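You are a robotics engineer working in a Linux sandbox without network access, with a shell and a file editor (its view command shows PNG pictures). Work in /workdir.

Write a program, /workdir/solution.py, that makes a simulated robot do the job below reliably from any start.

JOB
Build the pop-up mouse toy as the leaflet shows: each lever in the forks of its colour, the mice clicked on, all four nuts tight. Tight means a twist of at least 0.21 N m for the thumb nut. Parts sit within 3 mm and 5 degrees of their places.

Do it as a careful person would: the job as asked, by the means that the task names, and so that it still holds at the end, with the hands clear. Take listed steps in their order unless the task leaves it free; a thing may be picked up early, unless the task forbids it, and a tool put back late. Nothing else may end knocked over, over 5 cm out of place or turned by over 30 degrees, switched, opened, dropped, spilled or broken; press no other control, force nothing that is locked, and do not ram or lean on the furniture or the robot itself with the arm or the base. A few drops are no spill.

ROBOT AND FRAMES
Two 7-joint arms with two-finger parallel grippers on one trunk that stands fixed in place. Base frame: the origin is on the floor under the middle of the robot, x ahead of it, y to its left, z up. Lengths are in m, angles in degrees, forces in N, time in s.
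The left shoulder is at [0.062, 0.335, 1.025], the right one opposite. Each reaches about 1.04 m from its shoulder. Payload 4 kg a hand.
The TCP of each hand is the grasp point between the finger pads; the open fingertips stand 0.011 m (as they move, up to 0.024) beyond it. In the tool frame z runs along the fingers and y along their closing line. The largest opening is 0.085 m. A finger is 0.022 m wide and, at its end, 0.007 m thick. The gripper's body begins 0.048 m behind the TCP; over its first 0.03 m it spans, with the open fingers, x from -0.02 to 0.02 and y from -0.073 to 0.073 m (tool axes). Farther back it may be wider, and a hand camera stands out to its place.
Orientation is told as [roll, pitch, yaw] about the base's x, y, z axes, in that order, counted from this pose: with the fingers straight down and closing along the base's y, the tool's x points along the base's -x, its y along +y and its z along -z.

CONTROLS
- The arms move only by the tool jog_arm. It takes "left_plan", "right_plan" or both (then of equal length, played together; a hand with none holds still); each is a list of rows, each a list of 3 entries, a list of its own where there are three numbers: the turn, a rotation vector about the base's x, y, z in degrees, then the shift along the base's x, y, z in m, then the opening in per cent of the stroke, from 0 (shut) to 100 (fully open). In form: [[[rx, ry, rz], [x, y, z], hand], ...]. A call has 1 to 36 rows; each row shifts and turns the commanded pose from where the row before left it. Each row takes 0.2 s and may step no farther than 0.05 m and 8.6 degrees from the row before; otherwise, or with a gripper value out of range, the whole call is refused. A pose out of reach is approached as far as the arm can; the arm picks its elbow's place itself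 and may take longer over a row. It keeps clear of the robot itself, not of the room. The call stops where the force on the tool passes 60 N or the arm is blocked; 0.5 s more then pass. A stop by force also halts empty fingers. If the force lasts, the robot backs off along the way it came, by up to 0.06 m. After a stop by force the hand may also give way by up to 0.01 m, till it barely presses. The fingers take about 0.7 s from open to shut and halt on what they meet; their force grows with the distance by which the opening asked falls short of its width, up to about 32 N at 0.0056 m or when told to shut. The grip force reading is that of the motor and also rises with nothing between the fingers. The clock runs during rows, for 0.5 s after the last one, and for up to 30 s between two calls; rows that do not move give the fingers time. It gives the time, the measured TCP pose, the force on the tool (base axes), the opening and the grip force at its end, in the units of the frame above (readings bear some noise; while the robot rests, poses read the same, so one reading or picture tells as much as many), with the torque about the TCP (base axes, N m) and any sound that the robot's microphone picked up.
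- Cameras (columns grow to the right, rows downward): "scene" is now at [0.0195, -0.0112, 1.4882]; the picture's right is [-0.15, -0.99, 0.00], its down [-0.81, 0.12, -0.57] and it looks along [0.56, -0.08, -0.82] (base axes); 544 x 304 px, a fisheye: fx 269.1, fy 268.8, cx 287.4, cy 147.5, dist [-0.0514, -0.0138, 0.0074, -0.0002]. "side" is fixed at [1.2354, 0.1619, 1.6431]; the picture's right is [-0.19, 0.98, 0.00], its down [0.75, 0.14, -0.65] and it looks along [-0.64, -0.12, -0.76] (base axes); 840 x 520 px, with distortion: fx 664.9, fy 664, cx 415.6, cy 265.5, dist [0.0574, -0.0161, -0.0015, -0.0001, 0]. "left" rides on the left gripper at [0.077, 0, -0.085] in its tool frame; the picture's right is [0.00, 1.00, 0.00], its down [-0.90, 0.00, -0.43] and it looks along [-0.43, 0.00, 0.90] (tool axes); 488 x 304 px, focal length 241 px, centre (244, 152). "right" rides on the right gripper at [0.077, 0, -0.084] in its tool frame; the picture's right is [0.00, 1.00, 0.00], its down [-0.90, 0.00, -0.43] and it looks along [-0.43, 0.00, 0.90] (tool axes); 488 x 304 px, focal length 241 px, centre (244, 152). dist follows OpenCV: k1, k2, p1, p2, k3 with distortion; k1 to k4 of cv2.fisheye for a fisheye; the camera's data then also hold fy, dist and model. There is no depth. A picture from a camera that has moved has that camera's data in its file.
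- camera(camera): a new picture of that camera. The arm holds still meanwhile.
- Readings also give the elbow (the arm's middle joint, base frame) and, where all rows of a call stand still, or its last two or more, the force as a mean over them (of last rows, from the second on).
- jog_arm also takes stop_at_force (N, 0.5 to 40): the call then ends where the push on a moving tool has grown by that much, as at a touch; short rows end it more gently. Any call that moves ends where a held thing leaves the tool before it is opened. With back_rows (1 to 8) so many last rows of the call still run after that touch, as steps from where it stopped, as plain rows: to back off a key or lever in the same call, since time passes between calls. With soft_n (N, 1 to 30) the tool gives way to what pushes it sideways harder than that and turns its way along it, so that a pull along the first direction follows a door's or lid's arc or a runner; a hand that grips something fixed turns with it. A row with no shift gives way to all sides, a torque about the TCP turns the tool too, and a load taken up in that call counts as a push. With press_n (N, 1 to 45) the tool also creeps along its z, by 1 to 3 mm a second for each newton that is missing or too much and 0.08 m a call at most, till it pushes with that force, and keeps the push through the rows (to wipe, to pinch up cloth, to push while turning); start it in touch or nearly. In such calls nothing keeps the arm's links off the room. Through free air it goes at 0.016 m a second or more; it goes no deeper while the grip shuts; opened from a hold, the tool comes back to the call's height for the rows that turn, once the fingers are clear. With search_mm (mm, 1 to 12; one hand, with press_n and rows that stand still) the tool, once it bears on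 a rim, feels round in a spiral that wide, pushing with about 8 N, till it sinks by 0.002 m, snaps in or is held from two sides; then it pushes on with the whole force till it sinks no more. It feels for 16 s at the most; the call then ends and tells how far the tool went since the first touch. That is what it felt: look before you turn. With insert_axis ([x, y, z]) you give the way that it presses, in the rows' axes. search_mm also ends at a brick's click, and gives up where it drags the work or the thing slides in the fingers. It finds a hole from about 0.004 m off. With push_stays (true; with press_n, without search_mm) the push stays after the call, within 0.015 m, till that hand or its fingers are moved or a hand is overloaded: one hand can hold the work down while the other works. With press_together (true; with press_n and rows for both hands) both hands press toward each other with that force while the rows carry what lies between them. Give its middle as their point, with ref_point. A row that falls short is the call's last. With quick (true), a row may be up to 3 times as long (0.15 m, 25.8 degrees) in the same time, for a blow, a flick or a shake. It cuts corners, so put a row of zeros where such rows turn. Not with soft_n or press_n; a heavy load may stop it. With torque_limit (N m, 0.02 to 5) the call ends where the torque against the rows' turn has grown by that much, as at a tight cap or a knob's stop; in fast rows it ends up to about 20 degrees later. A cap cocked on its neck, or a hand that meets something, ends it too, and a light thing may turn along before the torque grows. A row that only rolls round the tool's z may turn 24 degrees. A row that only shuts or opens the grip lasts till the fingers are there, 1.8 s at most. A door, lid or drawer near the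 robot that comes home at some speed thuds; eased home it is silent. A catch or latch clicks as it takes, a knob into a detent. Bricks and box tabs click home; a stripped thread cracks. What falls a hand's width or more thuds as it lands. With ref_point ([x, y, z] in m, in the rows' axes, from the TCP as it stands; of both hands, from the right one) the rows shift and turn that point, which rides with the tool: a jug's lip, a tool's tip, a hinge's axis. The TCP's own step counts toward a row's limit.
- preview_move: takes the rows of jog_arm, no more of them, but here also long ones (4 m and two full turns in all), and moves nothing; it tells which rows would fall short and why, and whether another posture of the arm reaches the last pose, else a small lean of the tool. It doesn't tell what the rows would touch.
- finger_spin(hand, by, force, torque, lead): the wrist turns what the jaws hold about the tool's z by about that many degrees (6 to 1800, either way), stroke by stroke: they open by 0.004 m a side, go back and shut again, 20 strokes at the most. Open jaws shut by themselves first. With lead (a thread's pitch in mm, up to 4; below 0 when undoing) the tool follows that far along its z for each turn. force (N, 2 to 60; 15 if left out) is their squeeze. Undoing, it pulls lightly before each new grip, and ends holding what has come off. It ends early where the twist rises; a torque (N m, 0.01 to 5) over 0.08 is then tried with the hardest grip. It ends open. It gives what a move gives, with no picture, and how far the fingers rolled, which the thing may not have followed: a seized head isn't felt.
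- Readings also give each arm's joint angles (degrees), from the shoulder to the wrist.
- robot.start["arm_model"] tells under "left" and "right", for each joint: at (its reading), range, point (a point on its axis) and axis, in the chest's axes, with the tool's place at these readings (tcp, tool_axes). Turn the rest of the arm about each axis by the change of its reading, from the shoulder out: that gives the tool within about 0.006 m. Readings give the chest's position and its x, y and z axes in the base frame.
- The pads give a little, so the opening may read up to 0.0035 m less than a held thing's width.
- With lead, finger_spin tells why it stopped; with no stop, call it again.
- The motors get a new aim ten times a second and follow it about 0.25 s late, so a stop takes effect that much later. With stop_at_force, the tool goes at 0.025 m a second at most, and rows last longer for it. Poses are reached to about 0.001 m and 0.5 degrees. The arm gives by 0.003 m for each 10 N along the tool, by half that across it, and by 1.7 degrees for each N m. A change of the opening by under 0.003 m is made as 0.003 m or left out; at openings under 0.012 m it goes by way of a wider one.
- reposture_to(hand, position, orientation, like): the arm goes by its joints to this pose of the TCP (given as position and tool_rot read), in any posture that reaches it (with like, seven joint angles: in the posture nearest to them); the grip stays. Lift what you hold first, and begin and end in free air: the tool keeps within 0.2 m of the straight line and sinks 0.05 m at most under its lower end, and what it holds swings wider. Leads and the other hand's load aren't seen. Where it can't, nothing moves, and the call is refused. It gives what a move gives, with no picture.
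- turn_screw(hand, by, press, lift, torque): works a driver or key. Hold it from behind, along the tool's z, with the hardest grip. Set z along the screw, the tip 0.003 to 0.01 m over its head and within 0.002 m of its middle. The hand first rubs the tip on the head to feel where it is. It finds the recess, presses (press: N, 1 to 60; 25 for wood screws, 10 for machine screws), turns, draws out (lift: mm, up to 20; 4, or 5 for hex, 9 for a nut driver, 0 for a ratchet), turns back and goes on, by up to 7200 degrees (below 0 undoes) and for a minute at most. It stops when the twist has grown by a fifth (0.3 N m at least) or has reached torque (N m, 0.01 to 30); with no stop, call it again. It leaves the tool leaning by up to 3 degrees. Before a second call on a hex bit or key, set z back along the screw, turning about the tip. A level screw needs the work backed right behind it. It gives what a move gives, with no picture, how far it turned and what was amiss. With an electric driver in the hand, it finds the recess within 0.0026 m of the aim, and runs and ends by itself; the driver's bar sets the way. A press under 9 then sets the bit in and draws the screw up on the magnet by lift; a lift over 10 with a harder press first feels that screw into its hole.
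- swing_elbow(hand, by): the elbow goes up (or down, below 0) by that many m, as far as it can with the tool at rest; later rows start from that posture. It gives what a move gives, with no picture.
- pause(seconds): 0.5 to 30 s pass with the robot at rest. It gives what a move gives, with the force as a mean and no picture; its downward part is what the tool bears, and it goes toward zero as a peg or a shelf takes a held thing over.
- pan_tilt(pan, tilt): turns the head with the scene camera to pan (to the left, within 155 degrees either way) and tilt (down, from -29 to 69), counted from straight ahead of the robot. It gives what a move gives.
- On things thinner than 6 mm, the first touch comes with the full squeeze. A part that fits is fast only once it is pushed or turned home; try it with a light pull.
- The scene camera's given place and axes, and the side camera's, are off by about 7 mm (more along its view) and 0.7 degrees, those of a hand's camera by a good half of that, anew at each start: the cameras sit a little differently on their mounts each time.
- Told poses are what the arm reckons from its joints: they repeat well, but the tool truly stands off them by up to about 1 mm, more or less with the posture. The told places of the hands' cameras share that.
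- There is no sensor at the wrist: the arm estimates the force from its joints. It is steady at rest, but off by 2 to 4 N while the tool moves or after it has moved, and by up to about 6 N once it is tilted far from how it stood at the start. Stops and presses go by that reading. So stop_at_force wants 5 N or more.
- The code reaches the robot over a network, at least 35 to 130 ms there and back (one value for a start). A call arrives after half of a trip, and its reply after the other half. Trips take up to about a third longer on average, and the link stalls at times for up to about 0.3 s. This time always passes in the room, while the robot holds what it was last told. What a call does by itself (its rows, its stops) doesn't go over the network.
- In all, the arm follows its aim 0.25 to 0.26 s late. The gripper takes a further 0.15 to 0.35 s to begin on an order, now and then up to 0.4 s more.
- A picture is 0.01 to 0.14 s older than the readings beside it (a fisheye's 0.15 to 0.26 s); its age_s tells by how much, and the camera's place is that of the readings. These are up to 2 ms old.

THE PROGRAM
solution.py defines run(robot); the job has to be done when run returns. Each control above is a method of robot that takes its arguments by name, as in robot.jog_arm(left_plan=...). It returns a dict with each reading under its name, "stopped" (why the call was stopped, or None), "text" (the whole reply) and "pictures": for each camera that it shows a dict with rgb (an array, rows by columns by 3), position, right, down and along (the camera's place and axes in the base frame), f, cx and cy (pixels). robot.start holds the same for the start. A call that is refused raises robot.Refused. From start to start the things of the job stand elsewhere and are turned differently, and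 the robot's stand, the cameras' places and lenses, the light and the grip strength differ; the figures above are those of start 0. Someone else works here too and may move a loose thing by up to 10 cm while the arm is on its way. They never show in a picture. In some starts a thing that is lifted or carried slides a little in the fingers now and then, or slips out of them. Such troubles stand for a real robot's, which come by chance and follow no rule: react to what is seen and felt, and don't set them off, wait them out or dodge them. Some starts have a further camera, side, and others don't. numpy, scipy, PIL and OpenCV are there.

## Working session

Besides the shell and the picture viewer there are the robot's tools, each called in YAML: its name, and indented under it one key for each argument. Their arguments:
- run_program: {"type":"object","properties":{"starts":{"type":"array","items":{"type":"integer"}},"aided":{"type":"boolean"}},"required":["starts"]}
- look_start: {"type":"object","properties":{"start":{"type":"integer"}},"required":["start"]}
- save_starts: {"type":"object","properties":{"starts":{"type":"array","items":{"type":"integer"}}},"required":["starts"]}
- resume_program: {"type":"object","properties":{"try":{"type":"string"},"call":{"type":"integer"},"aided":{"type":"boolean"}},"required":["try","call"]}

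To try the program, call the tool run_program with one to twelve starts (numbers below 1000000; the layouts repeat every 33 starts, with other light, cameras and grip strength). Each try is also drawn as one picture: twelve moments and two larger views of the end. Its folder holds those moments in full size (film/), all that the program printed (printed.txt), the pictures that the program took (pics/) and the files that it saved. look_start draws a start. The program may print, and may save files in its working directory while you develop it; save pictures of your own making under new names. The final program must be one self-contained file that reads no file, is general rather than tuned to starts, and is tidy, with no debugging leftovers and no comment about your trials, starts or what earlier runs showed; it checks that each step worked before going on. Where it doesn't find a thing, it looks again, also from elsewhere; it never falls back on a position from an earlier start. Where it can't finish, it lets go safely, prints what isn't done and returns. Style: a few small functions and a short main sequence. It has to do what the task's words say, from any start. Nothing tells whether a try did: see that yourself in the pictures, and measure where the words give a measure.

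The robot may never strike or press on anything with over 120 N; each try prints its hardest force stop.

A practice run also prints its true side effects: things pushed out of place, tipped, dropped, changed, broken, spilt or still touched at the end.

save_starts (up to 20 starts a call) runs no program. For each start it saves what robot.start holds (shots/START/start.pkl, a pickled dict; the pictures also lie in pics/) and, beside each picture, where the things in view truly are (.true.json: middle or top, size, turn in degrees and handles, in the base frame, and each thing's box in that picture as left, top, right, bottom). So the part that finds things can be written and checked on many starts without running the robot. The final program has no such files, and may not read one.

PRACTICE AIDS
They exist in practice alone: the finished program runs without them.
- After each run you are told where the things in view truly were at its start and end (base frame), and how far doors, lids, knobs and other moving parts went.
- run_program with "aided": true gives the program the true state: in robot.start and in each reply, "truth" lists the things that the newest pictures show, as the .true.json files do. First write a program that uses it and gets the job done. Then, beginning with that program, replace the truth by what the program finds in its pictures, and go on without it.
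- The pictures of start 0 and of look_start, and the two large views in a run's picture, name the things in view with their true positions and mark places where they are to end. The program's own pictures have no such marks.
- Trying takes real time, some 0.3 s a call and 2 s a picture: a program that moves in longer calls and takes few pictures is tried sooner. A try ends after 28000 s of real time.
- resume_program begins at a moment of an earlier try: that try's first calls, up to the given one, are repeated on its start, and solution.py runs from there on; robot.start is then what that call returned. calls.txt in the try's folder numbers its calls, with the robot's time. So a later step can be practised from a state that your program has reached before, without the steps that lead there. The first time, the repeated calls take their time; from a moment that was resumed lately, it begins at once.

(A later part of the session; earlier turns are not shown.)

View /tmp/a.png

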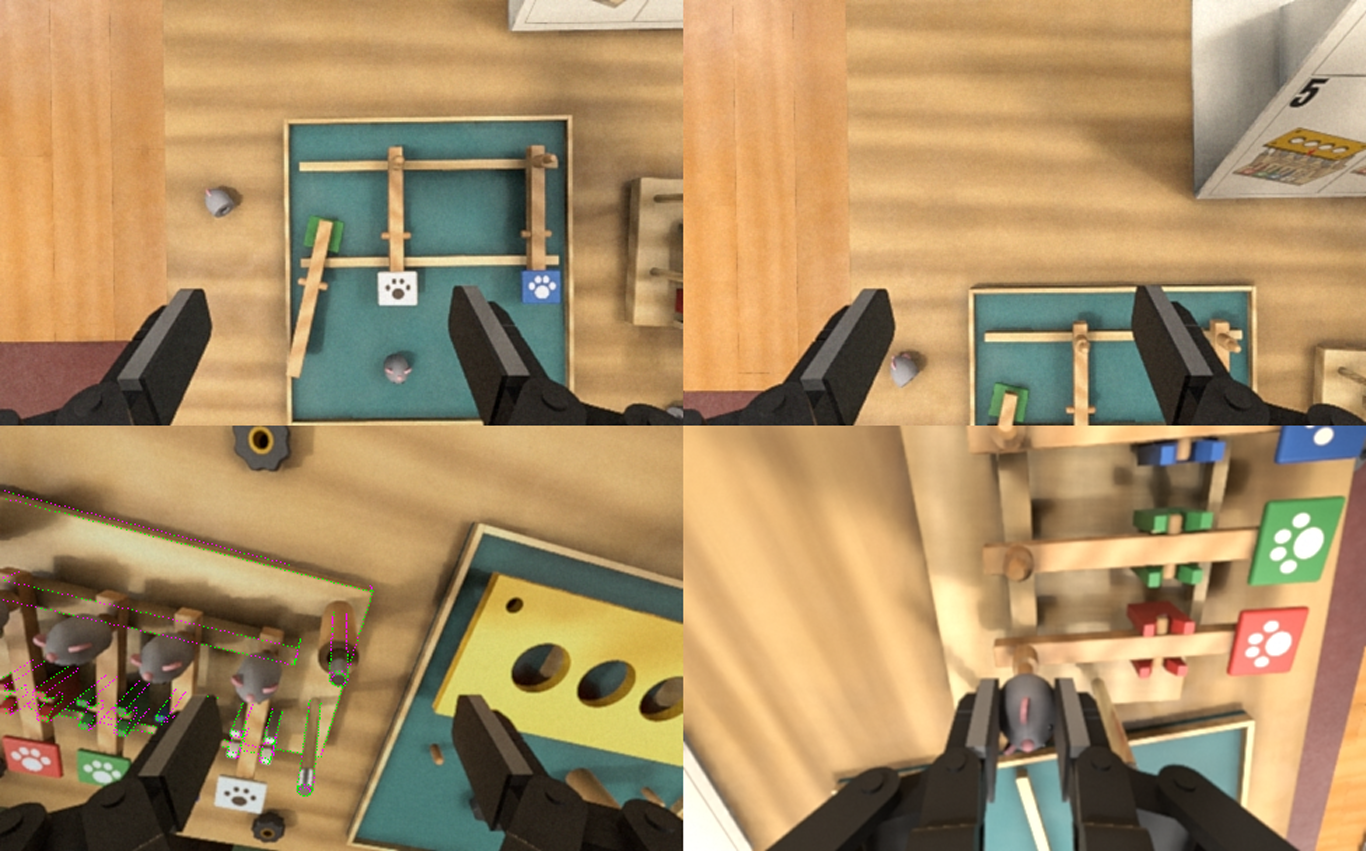

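```bash
cd /workdir && wc -l src/* && cat src/a_geom* src/b_parts*
```

```text
  170 src/a_geom.py
  195 src/b_parts.py
  164 src/c_vision.py
  170 src/d_find.py
  166 src/e_arm.py
  166 src/f_bench.py
  350 src/g_job.py
 1381 total
from collections import namedtuple
from functools import lru_cache
from itertools import islice, product

import cv2
import numpy as np
from scipy.spatial import ConvexHull, cKDTree
from scipy.spatial.transform import Rotation

# ---------------------------------------------------------------- geometry
MM = 0.001
UP = np.array([0.0, 0.0, 1.0])
norm = np.linalg.norm


def pose(at=(0, 0, 0), **turns):
    """A 4x4 pose; the turns x=, y=, z= (degrees) follow each other about its own axes."""
    T = np.eye(4)
    T[:3, 3] = at
    if turns:
        T[:3, :3] = Rotation.from_euler("".join(turns).upper(), [list(turns.values())], degrees=True).as_matrix()[0]
    return T


def mm(*values):
    return np.array(values, float) * MM


def inv(T):
    return np.linalg.inv(T)


def moved(T, points):
    return np.asarray(points) @ T[:3, :3].T + T[:3, 3]


def shifted(T, by):
    return pose(by) @ T


def turned(T, rotation_vector, about):
    D = pose(about)
    D[:3, :3] = Rotation.from_rotvec(rotation_vector, degrees=True).as_matrix()
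    return D @ shifted(T, -np.asarray(about))


def turn_between(A, B):
    return Rotation.from_matrix(B[:3, :3] @ A[:3, :3].T).as_rotvec(degrees=True)


def unit(v):
    return v / (norm(v, axis=-1, keepdims=True) + 1e-12)


def dot(a, b):
    return (a * b).sum(-1)


def heading(v):
    return np.degrees(np.arctan2(v[..., 1], v[..., 0]))


def wrap(degrees):
    return (degrees + 180) % 360 - 180


def angle(a, b):
    return np.degrees(np.arccos(np.clip(dot(unit(a), unit(b)), -1, 1)))


def box(xs, ys, zs):
    return np.array(list(product(xs, ys, zs)), float) * MM


def lathe(profile, at=(0, 0, 0), sides=24, **turns):
    """The points of a turned solid; the profile holds (radius, height) in mm."""
    a = np.arange(sides) * 2 * np.pi / sides
    rings = [np.c_[r * np.cos(a), r * np.sin(a), np.full(sides, z)] for r, z in profile]
    return moved(pose(mm(*at), **turns), np.vstack(rings) * MM)


def spot(radius, at, proud=0.06, **turns):
    """A painted disc or the mouth of a hole, lying in a face."""
    return lathe([(radius, -0.3), (radius, proud)], at, 16, **turns)


def ball(radius, at):
    return lathe([(radius * np.cos(a), radius * np.sin(a)) for a in (-1.2, -0.6, 0, 0.6, 1.2)], at, 10)


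class Solid:
    """A union of convex hulls."""

    def __init__(self, *pieces):
        self.hulls = [ConvexHull(points) for points in pieces]
        planes = [np.unique(h.equations.round(7), axis=0) for h in self.hulls]
        self.planes = np.vstack(planes)
        self.first = np.cumsum([0] + [len(p) for p in planes[:-1]])
        self.corners = np.vstack(pieces)
        self.middle = (self.corners.min(0) + self.corners.max(0)) / 2
        self.radius = norm(self.corners - self.middle, axis=1).max()

    def distance(self, points):
        """Roughly how far the points lie outside."""
        d = points @ self.planes[:, :3].T + self.planes[:, 3]
        return np.maximum.reduceat(d, self.first, axis=1).min(1)

    def hides(self, eye, points, margin=0.3 * MM):
        """Whether the solid lies between the eye and each point."""
        length = norm(points - eye, axis=1, keepdims=True)
        rays = (points - eye) / length
        hidden = norm(np.cross(rays, self.middle - eye), axis=1) < self.radius
        rate = (rays[hidden] @ self.planes[:, :3].T + 1e-9).astype(np.float32)
        t = -(self.planes[:, :3] @ eye + self.planes[:, 3]).astype(np.float32) / rate
        enter = np.maximum.reduceat(np.where(rate < 0, t, 0), self.first, axis=1)
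        leave = np.minimum.reduceat(np.where(rate > 0, t, 9), self.first, axis=1)
        hidden[hidden] = (np.minimum(leave, length[hidden] - margin) - enter > 0.1 * MM).any(1)
        return hidden


class Shape(Solid):
    """Coloured convex pieces, with points along their edges and on their faces."""

    def __init__(self, *pieces, pitch=1.5 * MM):
        super().__init__(*(points for _, points in pieces))
        rows = [row for hull in self.hulls for row in self.edge_points(hull, pitch)]
        point, along, n1, n2 = map(np.array, zip(*rows))
        bend = (n1 * n2).sum(1, keepdims=True)
        bare = np.ones(len(point), bool)
        for a, b in ((n1, n2), (n2, n1)):
            bare &= self.distance(point + 3e-5 * (a - unit(b - bend * a))) > 0
        self.point, self.along, self.n1, self.n2 = (a[bare] for a in (point, along, n1, n2))
        self.sharp = bend[bare, 0] < 0.75
        rows = [(c, *row) for (c, _), hull in zip(pieces, self.hulls) for row in self.face_points(hull, 2 * pitch)]
        colour, skin, normal = map(np.array, zip(*rows))
        bare = self.distance(skin + 3e-5 * normal) > 0
        self.colour, self.skin, self.normal = colour[bare], skin[bare], normal[bare]
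        self.cloud = np.vstack([self.skin, self.point[self.sharp]])

    @staticmethod
    def edge_points(hull, pitch):
        for i, k in product(range(len(hull.simplices)), range(3)):
            j = hull.neighbors[i, k]
            n1, n2 = hull.equations[i, :3], hull.equations[j, :3]
            if j > i and n1 @ n2 < 0.9999:
                a, b = hull.points[np.delete(hull.simplices[i], k)]
                count = int(np.ceil(norm(b - a) / pitch - 0.3))
                for t in (np.arange(count) + 0.5) / max(count, 1):
                    yield a + t * (b - a), unit(b - a), n1, n2

    @staticmethod
    def face_points(hull, pitch):
        a, b, c = hull.points[hull.simplices].transpose(1, 0, 2)
        area = np.cumsum(norm(np.cross(b - a, c - a), axis=1))
        count = max(int(hull.area / pitch ** 2), 24)
        k = np.searchsorted(area, (np.arange(count) + 0.5) / count * area[-1])
        weights = np.random.default_rng(0).dirichlet((1, 1, 1), count)
        return zip(np.einsum("nk,nkd->nd", weights, hull.points[hull.simplices[k]]), hull.equations[k, :3])

    def edges(self, eye):
        """The indices of the edge points seen from the eye."""
        sight = unit(eye - self.point)
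        f1, f2 = (sight * self.n1).sum(1), (sight * self.n2).sum(1)
        seen = np.flatnonzero(((f1 > 0) != (f2 > 0)) | (self.sharp & (f1 > 0)))
        return seen[~self.hides(eye, self.point[seen])]

    def faces(self, eye):
        """The indices of the face points seen from the eye."""
        seen = np.flatnonzero((unit(eye - self.skin) * self.normal).sum(1) > 0.3)
        return seen[~self.hides(eye, self.skin[seen])]


# ---------------------------------------------------------------- the things, in mm
TABLE = 0.750
ROWS = {"red": 69, "green": 23, "blue": -23, "white": -69}
STUDS = list(product((50, -18), (104, -104)))


def base_shape():
    pieces = [("wood", box((-68.7, 68.7), (-119.7, 119.7), (0, 14))), ("wood", box((16, 28), (-84, 84), (14, 29))),
              ("wood", box((-68, -62), (-84, 84), (14, 22.5)))]
    pieces += [("", lathe([(4, 14), (4, 89), (3, 90)], (u, v, 0), 16)) for u, v in STUDS]
    horn = [(11, 31), (11, 43.2), (6.9, 43.2), (3.4, 38), (3.4, 31)]
    for (colour, row), side in product(ROWS.items(), (-1, 1)):
        faces = (row + 7.2 * side, row + 14 * side)
        pieces.append((colour, box((-54, -32), faces, (14, 31))))
        pieces += [(colour, np.array([mm(-43 + end * u, v, z) for v in faces for u, z in horn])) for end in (-1, 1)]
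    return Shape(*pieces, pitch=2.5 * MM)


def lever_shape(colour):
    paw = "dark" if colour == "white" else "white"
    toes = [(paw, spot(2.75, (u, side * v, 9))) for side in (-1, 1) for u, v in ((-46.1, 9.15), (-40.5, 3.45))]
    return Shape(("wood", box((-62, 80), (-6, 6), (-5, 5))), (colour, box((-62, -32), (-17, 17), (5, 9))),
                 ("wood", lathe([(3, -13), (3, 13)], sides=12, x=90)), ("wood", lathe([(6, 5), (6, 17)], (65, 0, 0))),
                 ("wood", lathe([(3.5, 17), (3.5, 25), (2.3, 27)], (65, 0, 0), 16)),
                 (paw, spot(5.8, (-51.7, 0, 9))), *toes, pitch=2 * MM)


MOUSE_BODY = ("grey", lathe([(11, 0), (11, 10), (10.4, 14), (8.5, 18), (5.6, 22), (2.3, 25)]))


def mouse_shape():
    pieces = [MOUSE_BODY, ("pink", ball(2.1, (0, 0, 25.4))), ("", spot(5.3, (0, 0, 0), x=180))]
    for side in (-1, 1):
        pieces += [("pink", lathe([(4.4, -0.85), (4.4, 0.85)], (3.7, side * 7.1, 18.2), 12, z=-14 * side, y=90)),
                   ("dark", ball(1.3, (-6.6, side * 3.6, 18.5)))]
    return Shape(*pieces, pitch=1.2 * MM)


def spacer_shape():
    return Shape(("wood", lathe([(10, -28), (10, 28)])), ("dark", spot(5, (0, 0, 28))),
                 ("dark", spot(5, (0, 0, -28), x=180)))


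def board_shape():
    return Shape(("yellow", box((-48, 48), (-120, 120), (0, 8))),
                 *[("", lathe([(17.85, 7.7), (17.85, 8.06)], (0, v, 0), 40)) for v in ROWS.values()],
                 *[("", spot(4.65, (u - 16, v, 8))) for u, v in STUDS], pitch=2.5 * MM)


def nut_shape():
    lobes = [("dark", lathe([(3.5, -7.5), (3.5, 7.5)], moved(pose(z=a), [11, 0, 0]), 12)) for a in range(0, 360, 45)]
    ends = [piece for z, x in ((7.5, 0), (-7.5, 180)) for piece in
            (("brass", spot(6.2, (0, 0, z), x=x)), ("dark", spot(4, (0, 0, z), 0.12, x=x)))]
    return Shape(("dark", lathe([(12.5, -7.5), (12.5, 7.5)], sides=16)), *lobes, *ends, pitch=1.2 * MM)


def tray_shape(*fittings):
    rims = [box((s * 141, s * 145), (-135, 135), (0, 13)) for s in (-1, 1)]
    rims += [box((-145, 145), (s * 131, s * 135), (0, 13)) for s in (-1, 1)]
    return Shape(("teal", box((-142, 142), (-132, 132), (0, 5))), *[("wood", p) for p in (*rims, *fittings)], pitch=4 * MM)


def fingertip(gap):
    """How far the fingertips stand beyond the TCP at this opening (mm)."""
    return np.interp(gap, (0, 25, 40, 60, 85), (24, 24, 22.5, 19, 11))


@lru_cache(None)
def finger_solid(gap):
    g, tip = gap / 2, fingertip(gap)
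    pad = np.vstack([box((-7.5, 7.5), (g, g + 7), [tip]), box((-11, 11), (g, g + 7.5), (tip - 38, tip - 4))])
    back = np.vstack([box((-8, 8), (g + 1, g + 13), (tip - 38, tip - 16)), box((-8, 8), [g + 7.5], [tip - 9])])
    links = np.vstack([box((-20, 20), (g - 4, g + 20), [tip - 39]), box((-20, 20), (min(g, 20), max(g + 32, 62)), (tip - 52, -75))])
    return Solid(*[piece * [1, side, 1] for piece in (pad, back, links) for side in (-1, 1)])


@lru_cache(None)
def hand_solid(gap):
    return Solid(*[hull.points for hull in finger_solid(gap).hulls], box((-31, 31), (-43, 43), (-100, -48)),
                 lathe([(40, -100), (48, -330)], sides=12), box((30, 99), (-15, 15), (-117, -78)),
                 box((-58, -30), (-18, 18), (-126, -79)), box((20, 75), (-48, 48), (-200, -140)))


def hand(at, yaw, lean=0):
    """The tool pointing down; at yaw 180 its camera is on the far side, and a lean lifts the camera."""
    return pose(at, z=yaw, y=180 + lean)


Hold = namedtuple("Hold", "pose width rough")


def grips(width, places, yaws, leans=(0,), depths=(4,), asides=(0,), rise=0.1, rough=0, lying=False):
    """Holds whose fingertips go so deep past a place in the part (mm). A rough one serves only to move it into the open."""
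    return [Hold(pose(mm(*place), y=-90 * lying) @ hand(mm(0, 0, rise * abs(lean)), yaw, lean) @ pose(mm(aside, 0, depth - fingertip(width))),
                 width, rough and rough + (depths[0] - depth) / 2 + abs(aside) / 4)
            for place, yaw, lean, depth, aside in product(places, yaws, leans, depths, asides)]


def circle(step, end=360, start=0, **turns):
    return [pose(z=a, **turns) for a in np.arange(start, end, step)]


class Kind:
    """A sort of thing: its shape, the ways it may rest, poses of it that look much alike, and how to grip it."""

    def __init__(self, name, shape, rests, twins=(), lift=0.0, tilt=0.2, sketch=None, holds=()):
        self.name, self.shape, self.sketch, self.tilt = name, shape, sketch or shape, tilt
        self.holds, self.tools = holds, np.array([hold.pose for hold in holds])
        self.twins = [pose(shape.middle) @ T @ pose(-shape.middle) for T in twins]
        self.rests = [self.resting(T, (0, 0, TABLE + lift * MM)) for T in rests]

    def resting(self, T, place):
        """The pose with the attitude of T in which the thing rests on this place."""
        return shifted(T, place - np.r_[moved(T, self.shape.middle)[:2], moved(T, self.shape.corners)[:, 2].min()])


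LEANS, AROUND = range(-40, 41, 10), range(0, 360, 15)
BASE = Kind("base", base_shape(), circle(4), holds=grips(28, [(-43, 23, 35), (-43, -23, 35)], (0, 180), range(-20, 21, 10), rise=0))
LEVERS = [Kind(f"{colour} lever", lever_shape(colour), circle(6), [pose(x=a) for a in range(-60, 61, 20)], lift=10, tilt=6,
               holds=grips(12, [(u, 0, 1) for u in (30, 40, 50, 58, 65)], (0, 180), LEANS, rise=0.11)
               + grips(12, [(65, 0, 11)], AROUND, LEANS, rough=1))
          for colour in ROWS]
MOUSE = Kind("mouse", mouse_shape(), [pose()] + circle(20, y=97), circle(24), lift=2.5, tilt=5, sketch=Shape(MOUSE_BODY),
             holds=grips(22, [(0, 0, 6.5)], AROUND, range(-50, 51, 10), rise=0.09)
             + grips(22, [(0, 0, 6.5)], AROUND, (-30, 0, 30), (4, 0), (-4, 4), rough=1)
             + grips(22, [(0, 0, 7)], (0, 180), LEANS, (4, 2, 0, -2), rough=1, lying=True)
             + grips(27, [(0, 0, 13.7)], (90, 270), LEANS, (5, 3), (0, -3.5, 3.5), rough=2, lying=True))
SPACER = Kind("spacer", spacer_shape(), [pose()] + circle(10, 180, y=90), lift=2.5, tilt=1,
              holds=grips(20, [(0, 0, 10)], range(0, 360, 30), range(-50, 51, 10), rise=0)
              + grips(20, [(0, 0, z) for z in (-15, 0, 15)], (0, 180), LEANS, (4, 2, 0, -2), rough=1, lying=True)
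              + grips(56, [(0, 0, 0)], (90, 270), LEANS, (4,), (0, -4, 4), rough=2, lying=True))
BOARD = Kind("board", board_shape(), circle(4, 180), lift=21, tilt=0.5,
             holds=grips(33, [(u, v, 5) for u in (-31.5, 31.5) for v in (-23, 23)], (90, 270)))
NUT = Kind("nut", nut_shape(), [pose()], circle(11.25, 45), lift=2.5, tilt=6,
           holds=grips(29, [(0, 0, 0)], AROUND, LEANS, rise=0.05)
           + grips(29, [(0, 0, 0)], AROUND, range(-50, 51, 10), (4, 1), rough=1))
RACK = Kind("lever tray", tray_shape(*[box((u - 4, u + 4), (-120, 120), (5, 14)) for u in (10, 100)]), circle(3, 31, -30))
TRAY = Kind("spacer tray", tray_shape(*[lathe([(3, 5), (3, 21)], (-20, v, 0), 8) for v in (-96, -32, 32, 96)]), circle(3, 31, -30))
LEAFLET = Kind("leaflet", Shape(("white", moved(pose(y=30), box((0, 1), (-214, 214), (1, 9)))), pitch=6 * MM), circle(2, 31, -30))
LEAFLET_ROOM = Shape(("", np.vstack([box((0, 320), (-226, 226), [0]), box([160], (-226, 226), [277])])), pitch=6 * MM)


class Thing:
    def __init__(self, kind, T, score=0.0):
        self.kind, self.shape, self.pose, self.score = kind, kind.shape, T, score
        self.fast = False  # clicked on or screwed tight

    @property
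    def middle(self):
        return moved(self.pose, self.shape.middle)

    @property
    def cloud(self):
        return moved(self.pose, self.shape.cloud)

    def distance(self, points):
        return self.shape.distance(moved(inv(self.pose), np.atleast_2d(points)))


class FingerOutline:
    """Edges of the open fingers that the hand's own camera sees, in the tool frame."""
    LINES = [[9.91, -49.02, 7.09, 9.96, -43.93, 6.92], [7.36, -42.54, 10.19, -5.19, -42.54, 10.22],
             [-11.36, -42.55, 6.45, -11.46, -42.54, -25.34], [11.06, -43.16, 4.17, 11.19, -43.06, -25.89],
             [11.06, -48.11, 5.33, 11.06, -48.35, -24.02], [10.97, -48.32, -27.69, 10.86, -44.66, -27.51],
             [11.61, -49.8, 0.05, 11.86, -55.3, -4.99], [7.56, -54.24, -12.83, 7.03, -54.72, -24.96],
             [25.71, -34.86, -33.13, 25.13, -34.06, -29.96], [13.15, -43.37, -30.69, 13.13, -43.45, -34.27],
             [19.74, -38.04, -30.86, 18.11, -41.43, -31.22], [11.52, -68.22, -34.57, 10.48, -70.75, -33.17]]

    def __init__(self):
        ends = np.reshape(self.LINES, (-1, 2, 3)) * MM
        a, b = np.vstack([ends, ends * [1, -1, 1]]).transpose(1, 0, 2)
        self.point = np.linspace(a, b, 7).reshape(-1, 3)
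        self.along = np.tile(unit(b - a), (7, 1))

    def edges(self, eye):
        return np.arange(len(self.point))


class Seat:
    """Where a part belongs on the base. It meets the seat at the height entry and is in below bite (mm); lean limits the hand."""

    def __init__(self, name, kind, place, entry, bite, lean, turns=360, on=None):
        self.name, self.kind, self.pose, self.entry, self.bite = name, kind, pose(mm(*place)), entry * MM, bite * MM
        self.lean, self.turns, self.on = lean, circle(turns), on


CORNERS = dict(zip(("rear left", "rear right", "front left", "front right"), STUDS))
FORKS = [Seat(kind.name, kind, (-43, v, 34), 14, 8, 31) for kind, v in zip(LEVERS, ROWS.values())]
STEPS = [FORKS,
         [Seat(f"mouse on the {fork.name}", MOUSE, (22, v, 51), 10, 9, 21, on=fork) for fork, v in zip(FORKS, ROWS.values())],
         [Seat(f"{corner} spacer", SPACER, (u, v, 42), 76, 72, 21, 15) for corner, (u, v) in CORNERS.items()],
         [Seat("cheese board", BOARD, (16, 0, 70), 20, 14, 3, 180)],
         [Seat(f"{corner} nut", NUT, (u, v, 85.5), 13, 10.7, 3, 15) for corner, (u, v) in CORNERS.items()]]
```

```bash
cd /workdir && cat src/c_vision* src/d_find*
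```

```text
# ---------------------------------------------------------------- seeing
# Hue (degrees), saturation and brightness of each colour.
COLOURS = {"red": ((-15, 17), (0.4, 2), (0.25, 2)), "green": ((84, 140), (0.25, 2), (0.2, 2)),
           "blue": ((198, 240), (0.28, 2), (0.25, 2)), "white": (None, (-1, 0.17), (0.66, 2)),
           "grey": (None, (-1, 0.2), (0.3, 0.93)), "dark": (None, (-1, 2), (-1, 0.45)),
           "pink": ((-45, 16), (0.12, 0.5), (0.4, 2)), "wood": ((22, 62), (0.2, 0.66), (0.4, 2)),
           "yellow": ((43, 70), (0.2, 2), (0.5, 2)), "teal": ((150, 195), (0.13, 0.55), (0.2, 2)),
           "brass": ((20, 65), (0.15, 2), (0.35, 2))}


def ramp(value, limits, width):
    return np.clip(np.minimum(value - limits[0], limits[1] - value) / width + 0.5, 0, 1)


def sample(image, pixels):
    if not pixels.size:
        return np.zeros(pixels.shape[:-1] + image.shape[2:])
    flat = pixels.reshape(-1, pixels.shape[-2], 2).astype(np.float32)
    return cv2.remap(image, flat, None, cv2.INTER_LINEAR).reshape(pixels.shape[:-1] + image.shape[2:])


def camera_frame(picture):
    T = pose(picture["position"])
    T[:3, :3] = Rotation.from_matrix(np.array([picture[k] for k in ("right", "down", "along")]).T).as_matrix()
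    return T


class View:
    """A picture of a hand's camera: its colours, its edges, and the pixels that the hand leaves free."""

    def __init__(self, picture, frame, gains=(1, 1, 1), tool=None, gap=None):
        self.rgb = picture["rgb"].astype(np.float32)
        self.frame, self.eye = frame, frame[:3, 3]
        self.f, self.centre = picture["f"], np.array([picture["cx"], picture["cy"]]) - 0.5
        fine = cv2.GaussianBlur(cv2.resize(self.rgb, None, fx=2, fy=2, interpolation=cv2.INTER_CUBIC), (0, 0), 1)
        gx, gy = cv2.Sobel(fine, -1, 1, 0) / 4, cv2.Sobel(fine, -1, 0, 1) / 4
        self.tensor = np.dstack([(gx * gx).mean(2), (gx * gy).mean(2), (gy * gy).mean(2)])
        balanced = np.minimum(cv2.GaussianBlur(self.rgb, (0, 0), 0.6) * gains / 255, min(gains))
        self.hsv = cv2.cvtColor(balanced.astype(np.float32), cv2.COLOR_RGB2HSV)
        self.maps = {}
        self.inside = np.pad(np.ones(np.subtract(self.rgb.shape[:2], 4), np.float32), 2)
        self.free, self.tool, self.fingers = self.inside.copy(), tool, tool is not None and finger_solid(gap)
        for hull in self.fingers.hulls if self.fingers else ():
            cv2.fillConvexPoly(self.free, cv2.convexHull(self.project(moved(tool, hull.points)).round().astype(np.int32)), 0)
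        self.free = cv2.erode(self.free, np.ones((3, 3)))

    def project(self, points):
        local = (points - self.eye) @ self.frame[:3, :3]
        return local[..., :2] / np.maximum(local[..., 2:], 0.01) * self.f + self.centre

    def sees(self, points):
        return sample(self.free, self.project(np.atleast_2d(points))) > 0.5

    def colour(self, name):
        if name not in self.maps:
            hue, saturation, brightness = COLOURS[name]
            h, s, v = cv2.split(self.hsv)
            self.maps[name] = ramp(s, saturation, 0.08) * ramp(v, brightness, 0.15)
            if hue:
                self.maps[name] *= ramp(wrap(h - np.mean(hue)) + np.mean(hue), hue, 6).astype(np.float32)
        return self.maps[name]

    def lines(self):
        """The directions of the edges, in the table's axes, as three pictures."""
        if "lines" not in self.maps:
            xx, xy, yy = cv2.split(cv2.resize(self.tensor, None, fx=0.5, fy=0.5, interpolation=cv2.INTER_AREA))
            (a, b), (c, d) = unit(self.frame[:2, :2]).tolist()
            parts = (a * a * xx + 2 * a * b * xy + b * b * yy, a * c * xx + (a * d + b * c) * xy + b * d * yy,
                     c * c * xx + 2 * c * d * xy + d * d * yy)
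            self.maps["lines"] = [cv2.GaussianBlur(part / (xx + yy + 40), (0, 0), 0.6) for part in parts]
        return self.maps["lines"]

    def strength(self, pixels, normals):
        """How strong an edge lies across each normal."""
        xx, xy, yy = np.moveaxis(sample(self.tensor, pixels * 2 + 0.5), -1, 0)
        nx, ny = normals[..., 0], normals[..., 1]
        across = xx * nx * nx + 2 * xy * nx * ny + yy * ny * ny
        return np.sqrt(np.maximum(across - 1.5 * (xx + yy - across), 0))

    def nearest_edges(self, pixels, normals, reach):
        """The way along each normal to the likeliest edge, and the trust in it."""
        steps = np.arange(-reach - 1, reach + 1.01, 0.25)
        g = self.strength(pixels[:, None] + steps[:, None] * normals[:, None], normals[:, None])
        mid = g[:, 1:-1]
        merit = (mid > g[:, :-2]) * (mid >= g[:, 2:]) * mid / (mid + 10) * np.exp(-0.85 * (steps[1:-1] / reach) ** 2)
        k = merit.argmax(1)
        a, b, c = (g[np.arange(len(g)), k + i] for i in range(3))
        way = steps[k + 1] + 0.25 * np.clip(0.5 * (a - c) / (a - 2 * b + c - 1e-6), -1, 1)
        return way, (merit.max(1) > 0) * b ** 2 / (b ** 2 + 36)

    def bare(self, points, others):
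        """Which points neither the fingers nor other things hide."""
        def hidden(solid, T, among):
            return solid.hides(moved(inv(T), self.eye), moved(inv(T), points[among]))

        bare = (sample(self.inside, self.project(points)) > 0.5) & (points[:, 2] > TABLE + 0.5 * MM)
        doubt = bare & ~self.sees(points)
        if self.fingers and doubt.any():
            bare[doubt] = ~hidden(self.fingers, self.tool, doubt)
        for thing in others:
            bare[bare] = ~hidden(thing.shape, thing.pose, bare)
        return bare

    def outline(self, shape, T, others=()):
        """The edge points of a shape that show in this view, with their normals in the picture."""
        k = shape.edges(moved(inv(T), self.eye))
        k = k[self.bare(moved(T, shape.point[k]), others)]
        points = moved(T, shape.point[k])
        tangent = unit(self.project(points + 1e-4 * shape.along[k] @ T[:3, :3].T) - self.project(points))
        return points, tangent[:, ::-1] * [1, -1]


def fit(shape, T, views, spread, others=(), reaches=(4, 2.5, 1.5, 1.2), about=None, axes=np.eye(3)):
    """Slides a shape onto the edges in the views; spread is the trust in T (mm and degrees, by axis)."""
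    about = moved(T, shape.middle) if about is None else about
    scale = np.kron(np.diag([MM, np.pi / 180]), axes) * np.array(spread, float)
    start, x = T, np.zeros(6)
    for reach in reaches:
        rows, ways, trusts = [], [], []
        for view in views:
            points, normals = view.outline(shape, T, others)
            pixels = view.project(points)
            way, trust = view.nearest_edges(pixels, normals, reach)
            depth = (points - view.eye) @ view.frame[:3, 2]
            pull = np.c_[normals * view.f, -((pixels - view.centre) * normals).sum(1)] @ view.frame[:3, :3].T / depth[:, None]
            rows.append(np.c_[pull, np.cross(points - about - scale[:3] @ x, pull)] @ scale)
            ways.append(way)
            trusts.append(trust)
        J, way, trust = map(np.concatenate, (rows, ways, trusts))
        step = np.zeros(6)
        for _ in range(4):
            w = trust / (1 + ((way - J @ step) / (0.35 * reach)) ** 2)
            step = np.linalg.solve((J.T * w) @ J + np.eye(6), (J.T * w) @ way - x)
        x += step
        T = shifted(turned(start, np.degrees(scale[3:] @ x), about), scale[:3] @ x)
    return T


def calibrate(pictures, tools):
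    """How the camera truly sits against its told place, and its white balance, both from the open fingers."""
    mounts = [inv(tool) @ camera_frame(p) for p, tool in zip(pictures, tools)]
    mount = pose(np.mean(mounts, 0)[:3, 3])
    mount[:3, :3] = Rotation.from_matrix(np.mean(mounts, 0)[:3, :3]).as_matrix()
    dim = np.median([np.sqrt(np.minimum(p["rgb"].max(2), 130) / 130) * 255 for p in pictures], 0)
    view = View(dict(pictures[0], rgb=np.dstack([dim] * 3)), tools[0] @ mount)
    fingers = FingerOutline()
    points, normals = view.outline(fingers, tools[0])

    def clearness(points):
        g = view.strength(view.project(points), normals)
        return (g / (g + 15)).mean(-1)

    shifts = box(*[np.arange(-reach, reach, 0.8) for reach in (11, 11, 19)]) @ view.frame[:3, :3].T
    likeliest = shifts[np.argsort(-np.concatenate([clearness(points + part[:, None]) for part in np.array_split(shifts, 8)]))[:30]]
    fits = [fit(fingers, shifted(tools[0], shift), [view], (9, 9, 9, 0.8, 0.8, 0.8), reaches=(3, 2, 1.5, 1.5), about=view.eye) for shift in likeliest]
    T = max(fits, key=lambda T: clearness(moved(T @ inv(tools[0]), points)))
    flanks = view.project(moved(T, box([11], (-45.5, 45.5), range(-22, 0, 2))))
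    grey = np.median([sample(p["rgb"].astype(np.float32), flanks) for p in pictures], (0, 1))
    return inv(mount) @ inv(T) @ view.frame @ BIAS, np.array([1.04, 1.01, 0.95]) * grey.mean() / grey


BIAS = pose(mm(0, -1.3, -0.5))


# ---------------------------------------------------------------- finding
SURE = 0.48  # the likeness from which a thing counts as seen


def screens(things, shape, T, views):
    """The things that may hide a part of this shape in the views."""
    sights = np.vstack([np.linspace(moved(T, shape.middle), view.eye, 20) for view in views])
    return [t for t in things if t.kind not in (RACK, TRAY, LEAFLET) and t.distance(sights).min() < shape.radius + 0.01]


def facing(views, point, count=4):
    """The nearest views that show a point."""
    return sorted((v for v in views if v.sees(point)[0]), key=lambda v: norm(v.eye - point))[:count]


def likeness(shape, T, views, others=(), nudges=np.eye(4)[None]):
    """How well edges and colours bear out a shape at T, for each small nudge of it (0 to 1)."""
    def pixels(points):
        return view.project(np.einsum("nij,pj->npi", nudges[:, :3, :3], points, optimize=True) + nudges[:, None, :3, 3])

    edges, colours = [], {}
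    for view in views:
        points, normals = view.outline(shape, T, others)
        every = len(points) // 400 + 1
        g = view.strength(pixels(points[::every]), normals[::every])
        edges.append(g / (g + 7))
        k = shape.faces(moved(inv(T), view.eye))
        k = k[view.bare(moved(T, shape.skin[k]), others)]
        for name in set(shape.colour[k]) - {""}:
            points = moved(T, shape.skin[k][shape.colour[k] == name])
            colours.setdefault(name, []).append(sample(view.colour(name), pixels(points[::len(points) // 100 + 1])))
    if not colours:
        return np.zeros(len(nudges))
    colours = [np.hstack(c) for c in colours.values()]
    weights = [c.shape[1] ** 0.5 for c in colours]
    edges = np.hstack(edges)
    return 0.6 * edges.sum(1) / (edges.shape[1] + 5) + 0.4 * np.average([c.mean(1) for c in colours], 0, weights)


def shake(shape, T, views, spread, others=(), scales=(1, 0.6, 0.3), count=150):
    """The best of many poses around T, and its likeness."""
    dice = np.random.default_rng(0)
    for scale in scales:
        x = dice.normal(size=(count, 6)) * spread * scale
        x[0] = 0
        about = moved(T, shape.middle)
        nudges = np.tile(np.eye(4), (count, 1, 1))
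        nudges[:, :3, :3] = Rotation.from_rotvec(x[:, 3:], degrees=True).as_matrix()
        nudges[:, :3, 3] = about + x[:, :3] * MM - nudges[:, :3, :3] @ about
        scores = likeness(shape, T, views, others, nudges)
        T = nudges[scores.argmax()] @ T
    return scores.max(), T


def best(scored, count):
    return [T for _, T in sorted(scored, key=lambda pair: -pair[0])[:count]]


def settle(kind, guesses, views, others=(), play=3.0, lift=None):
    """The thing that the views show near one of the guessed poses; play and lift say how far off it may be (mm)."""
    shape = kind.shape
    lift = min(kind.tilt + 0.7, 3) if lift is None else lift
    spread = np.array([play, play, lift, kind.tilt, kind.tilt, min(np.degrees(play * MM / shape.radius), 8)])
    guesses = best([shake(shape, T, views, spread, others) for T in guesses], 3)
    if kind.twins:
        guesses = best([shake(shape, T @ twin, views, spread, others, (0.3,), 40) for T in guesses for twin in kind.twins], 4)
        guesses = [shake(shape, T, views, spread, others, (0.6, 0.3))[1] for T in guesses]
    fits = [fit(shape, T, views, 2 * spread, others, (*wide, 2.5, 1.5, 1.5, 1.2)) for T in guesses for wide in ((), (6, 4))]
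    return max((Thing(kind, T, likeness(shape, T, views, others)[0]) for T in fits), key=lambda thing: thing.score)


class Map:
    """The views laid over each other on level planes above the table."""
    LEVEL = 6 * MM

    def __init__(self, views, low, high):
        self.views, self.low, self.high, self.layers = views, np.array(low), np.array(high), {}

    def layer(self, name, level, cell):
        """A colour's share in each cell, or with name 0 to 2 a part of the tensor of the edges."""
        if (name, level, cell) not in self.layers:
            if cell > 2:
                fine = self.layer(name, level, 2)
                layer = cv2.resize(fine, None, fx=2 / cell, fy=2 / cell, interpolation=cv2.INTER_AREA)
            else:
                total, count = np.zeros((2, *((self.high - self.low) / (2 * MM)).astype(int)), np.float32)
                for view in self.views:
                    to_table = np.array([[0, 2 * MM, self.low[0] + MM], [2 * MM, 0, self.low[1] + MM], [0, 0, TABLE + level * self.LEVEL]])
                    lens = np.array([[view.f, 0, view.centre[0]], [0, view.f, view.centre[1]], [0, 0, 1]])
                    H = lens @ view.frame[:3, :3].T @ (to_table - np.outer(view.eye, [0, 0, 1]))
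                    free, image = (cv2.warpPerspective(a, H, total.shape[::-1], flags=cv2.INTER_LINEAR | cv2.WARP_INVERSE_MAP)
                                   for a in (view.free, view.colour(name) if name in COLOURS else view.lines()[name]))
                    total += free * image
                    count += free
                layer = total / (count + 0.3)
            self.layers[name, level, cell] = layer
        return self.layers[name, level, cell]

    @staticmethod
    def marks(shape, T):
        """The traits by which a resting shape shows from above, each a list of (layer, place, weight)."""
        eye = moved(inv(T), UP * 99)
        k = shape.faces(eye)
        skin, names = moved(T, shape.skin[k]), shape.colour[k]
        traits = {}
        for name in set(names) - {""}:
            points = skin[names == name][::(names == name).sum() // 25 + 1]
            traits[name] = [(name, p, 1 / len(points)) for p in points]
        k = shape.edges(eye)
        points, along = moved(T, shape.point[k]), unit(shape.along[k] @ T[:3, :3].T)
        lengthwise = np.abs(along @ T[:3, 1]) < 0.7
        for way in (True, False):
            chosen = np.flatnonzero(lengthwise == way)[::(lengthwise == way).sum() // 24 + 1]
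            traits[way] = [(i, p, w / len(chosen)) for p, (x, y, _) in zip(points[chosen], along[chosen])
                           for i, w in enumerate((y * y - 0.3, -2 * x * y, x * x - 0.3))]
        halo = (points + np.multiply.outer((-7 * MM, 7 * MM), np.cross(along, UP))).reshape(-1, 3)
        gap, nearest = cKDTree(skin[:, :2]).query(halo[:, :2])
        for name in set(names) & {"dark", "grey", "yellow", *ROWS}:
            out = halo[(gap > 5 * MM) & (names[nearest] == name)]
            out = out[::len(out) // 16 + 1]
            traits[name] += [(name, p, -0.8 / len(out)) for p in out]
        return list(traits.values())

    def response(self, trait, cell):
        total = np.zeros_like(self.layer(0, 1, cell))
        for name, p, weight in trait:
            layer = self.layer(name, round((p[2] - TABLE) / self.LEVEL), cell)
            i, j = np.round(p[:2] / (cell * MM)).astype(int)
            rows, columns = (slice(max(-d, 0), max(n - max(d, 0), 0)) for d, n in zip((i, j), total.shape))
            total[rows, columns] += np.float32(weight) * layer[rows.start + i:rows.stop + i, columns.start + j:columns.stop + j]
        return np.log(np.maximum(total, 0) + 0.04)

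    def hints(self, kind, count):
        """Sets of poses at which a thing of this kind may be, the likeliest first."""
        cell = 2 if kind.shape.radius < 0.05 else 4
        scores = np.exp([np.mean([self.response(t, cell) for t in self.marks(kind.sketch, T)], 0) for T in kind.rests])
        top = scores.max(0)
        for _ in range(count):
            i, j = np.unravel_index(top.argmax(), top.shape)
            at = np.r_[self.low + (np.array([i, j]) + 0.5) * cell * MM, 0]
            yield [shifted(kind.rests[k], at) for k in np.argsort(-scores[:, i, j])[:None if kind is MOUSE else 3]]
            cv2.circle(top, (int(j), int(i)), int(18 / cell), 0, -1)

    def find(self, kind, count, known, earlier=()):
        """Up to count things of a kind that are not among the known ones."""
        def taken(T, among):
            core = moved(T, kind.shape.hulls[0].points.mean(0))
            return any(other.distance(core)[0] < 1.5 * MM for other in among)

        found = []
        hints = (guesses for guesses in self.hints(kind, 30) if not taken(guesses[0], known))
        for guesses in [[T] for T in earlier] + list(islice(hints, count + 3 if count > 1 else 2)):
            middle = moved(guesses[0], kind.shape.middle)
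            views = facing(self.views, middle)
            if views:
                found.append(settle(kind, guesses, views, screens(known, kind.shape, guesses[0], views)))
        things = []
        for thing in sorted(found, key=lambda thing: -thing.score):
            if thing.score > SURE and not taken(thing.pose, known + things):
                things.append(thing)
        return things[:count]

    def clutter(self, known):
        """Points over whatever else lies on the table."""
        other = 1 - np.maximum(self.layer("wood", 2, 4), self.layer("teal", 2, 4)) > 0.75
        cells = np.argwhere(cv2.morphologyEx(other.astype(np.uint8), cv2.MORPH_OPEN, np.ones((12, 12))))
        points = np.c_[self.low + (cells + 0.5) * 4 * MM, np.full(len(cells), TABLE + 0.03)]
        return points[cKDTree(np.vstack([t.cloud[:, :2] for t in known])).query(points[:, :2])[0] > 0.012]
```

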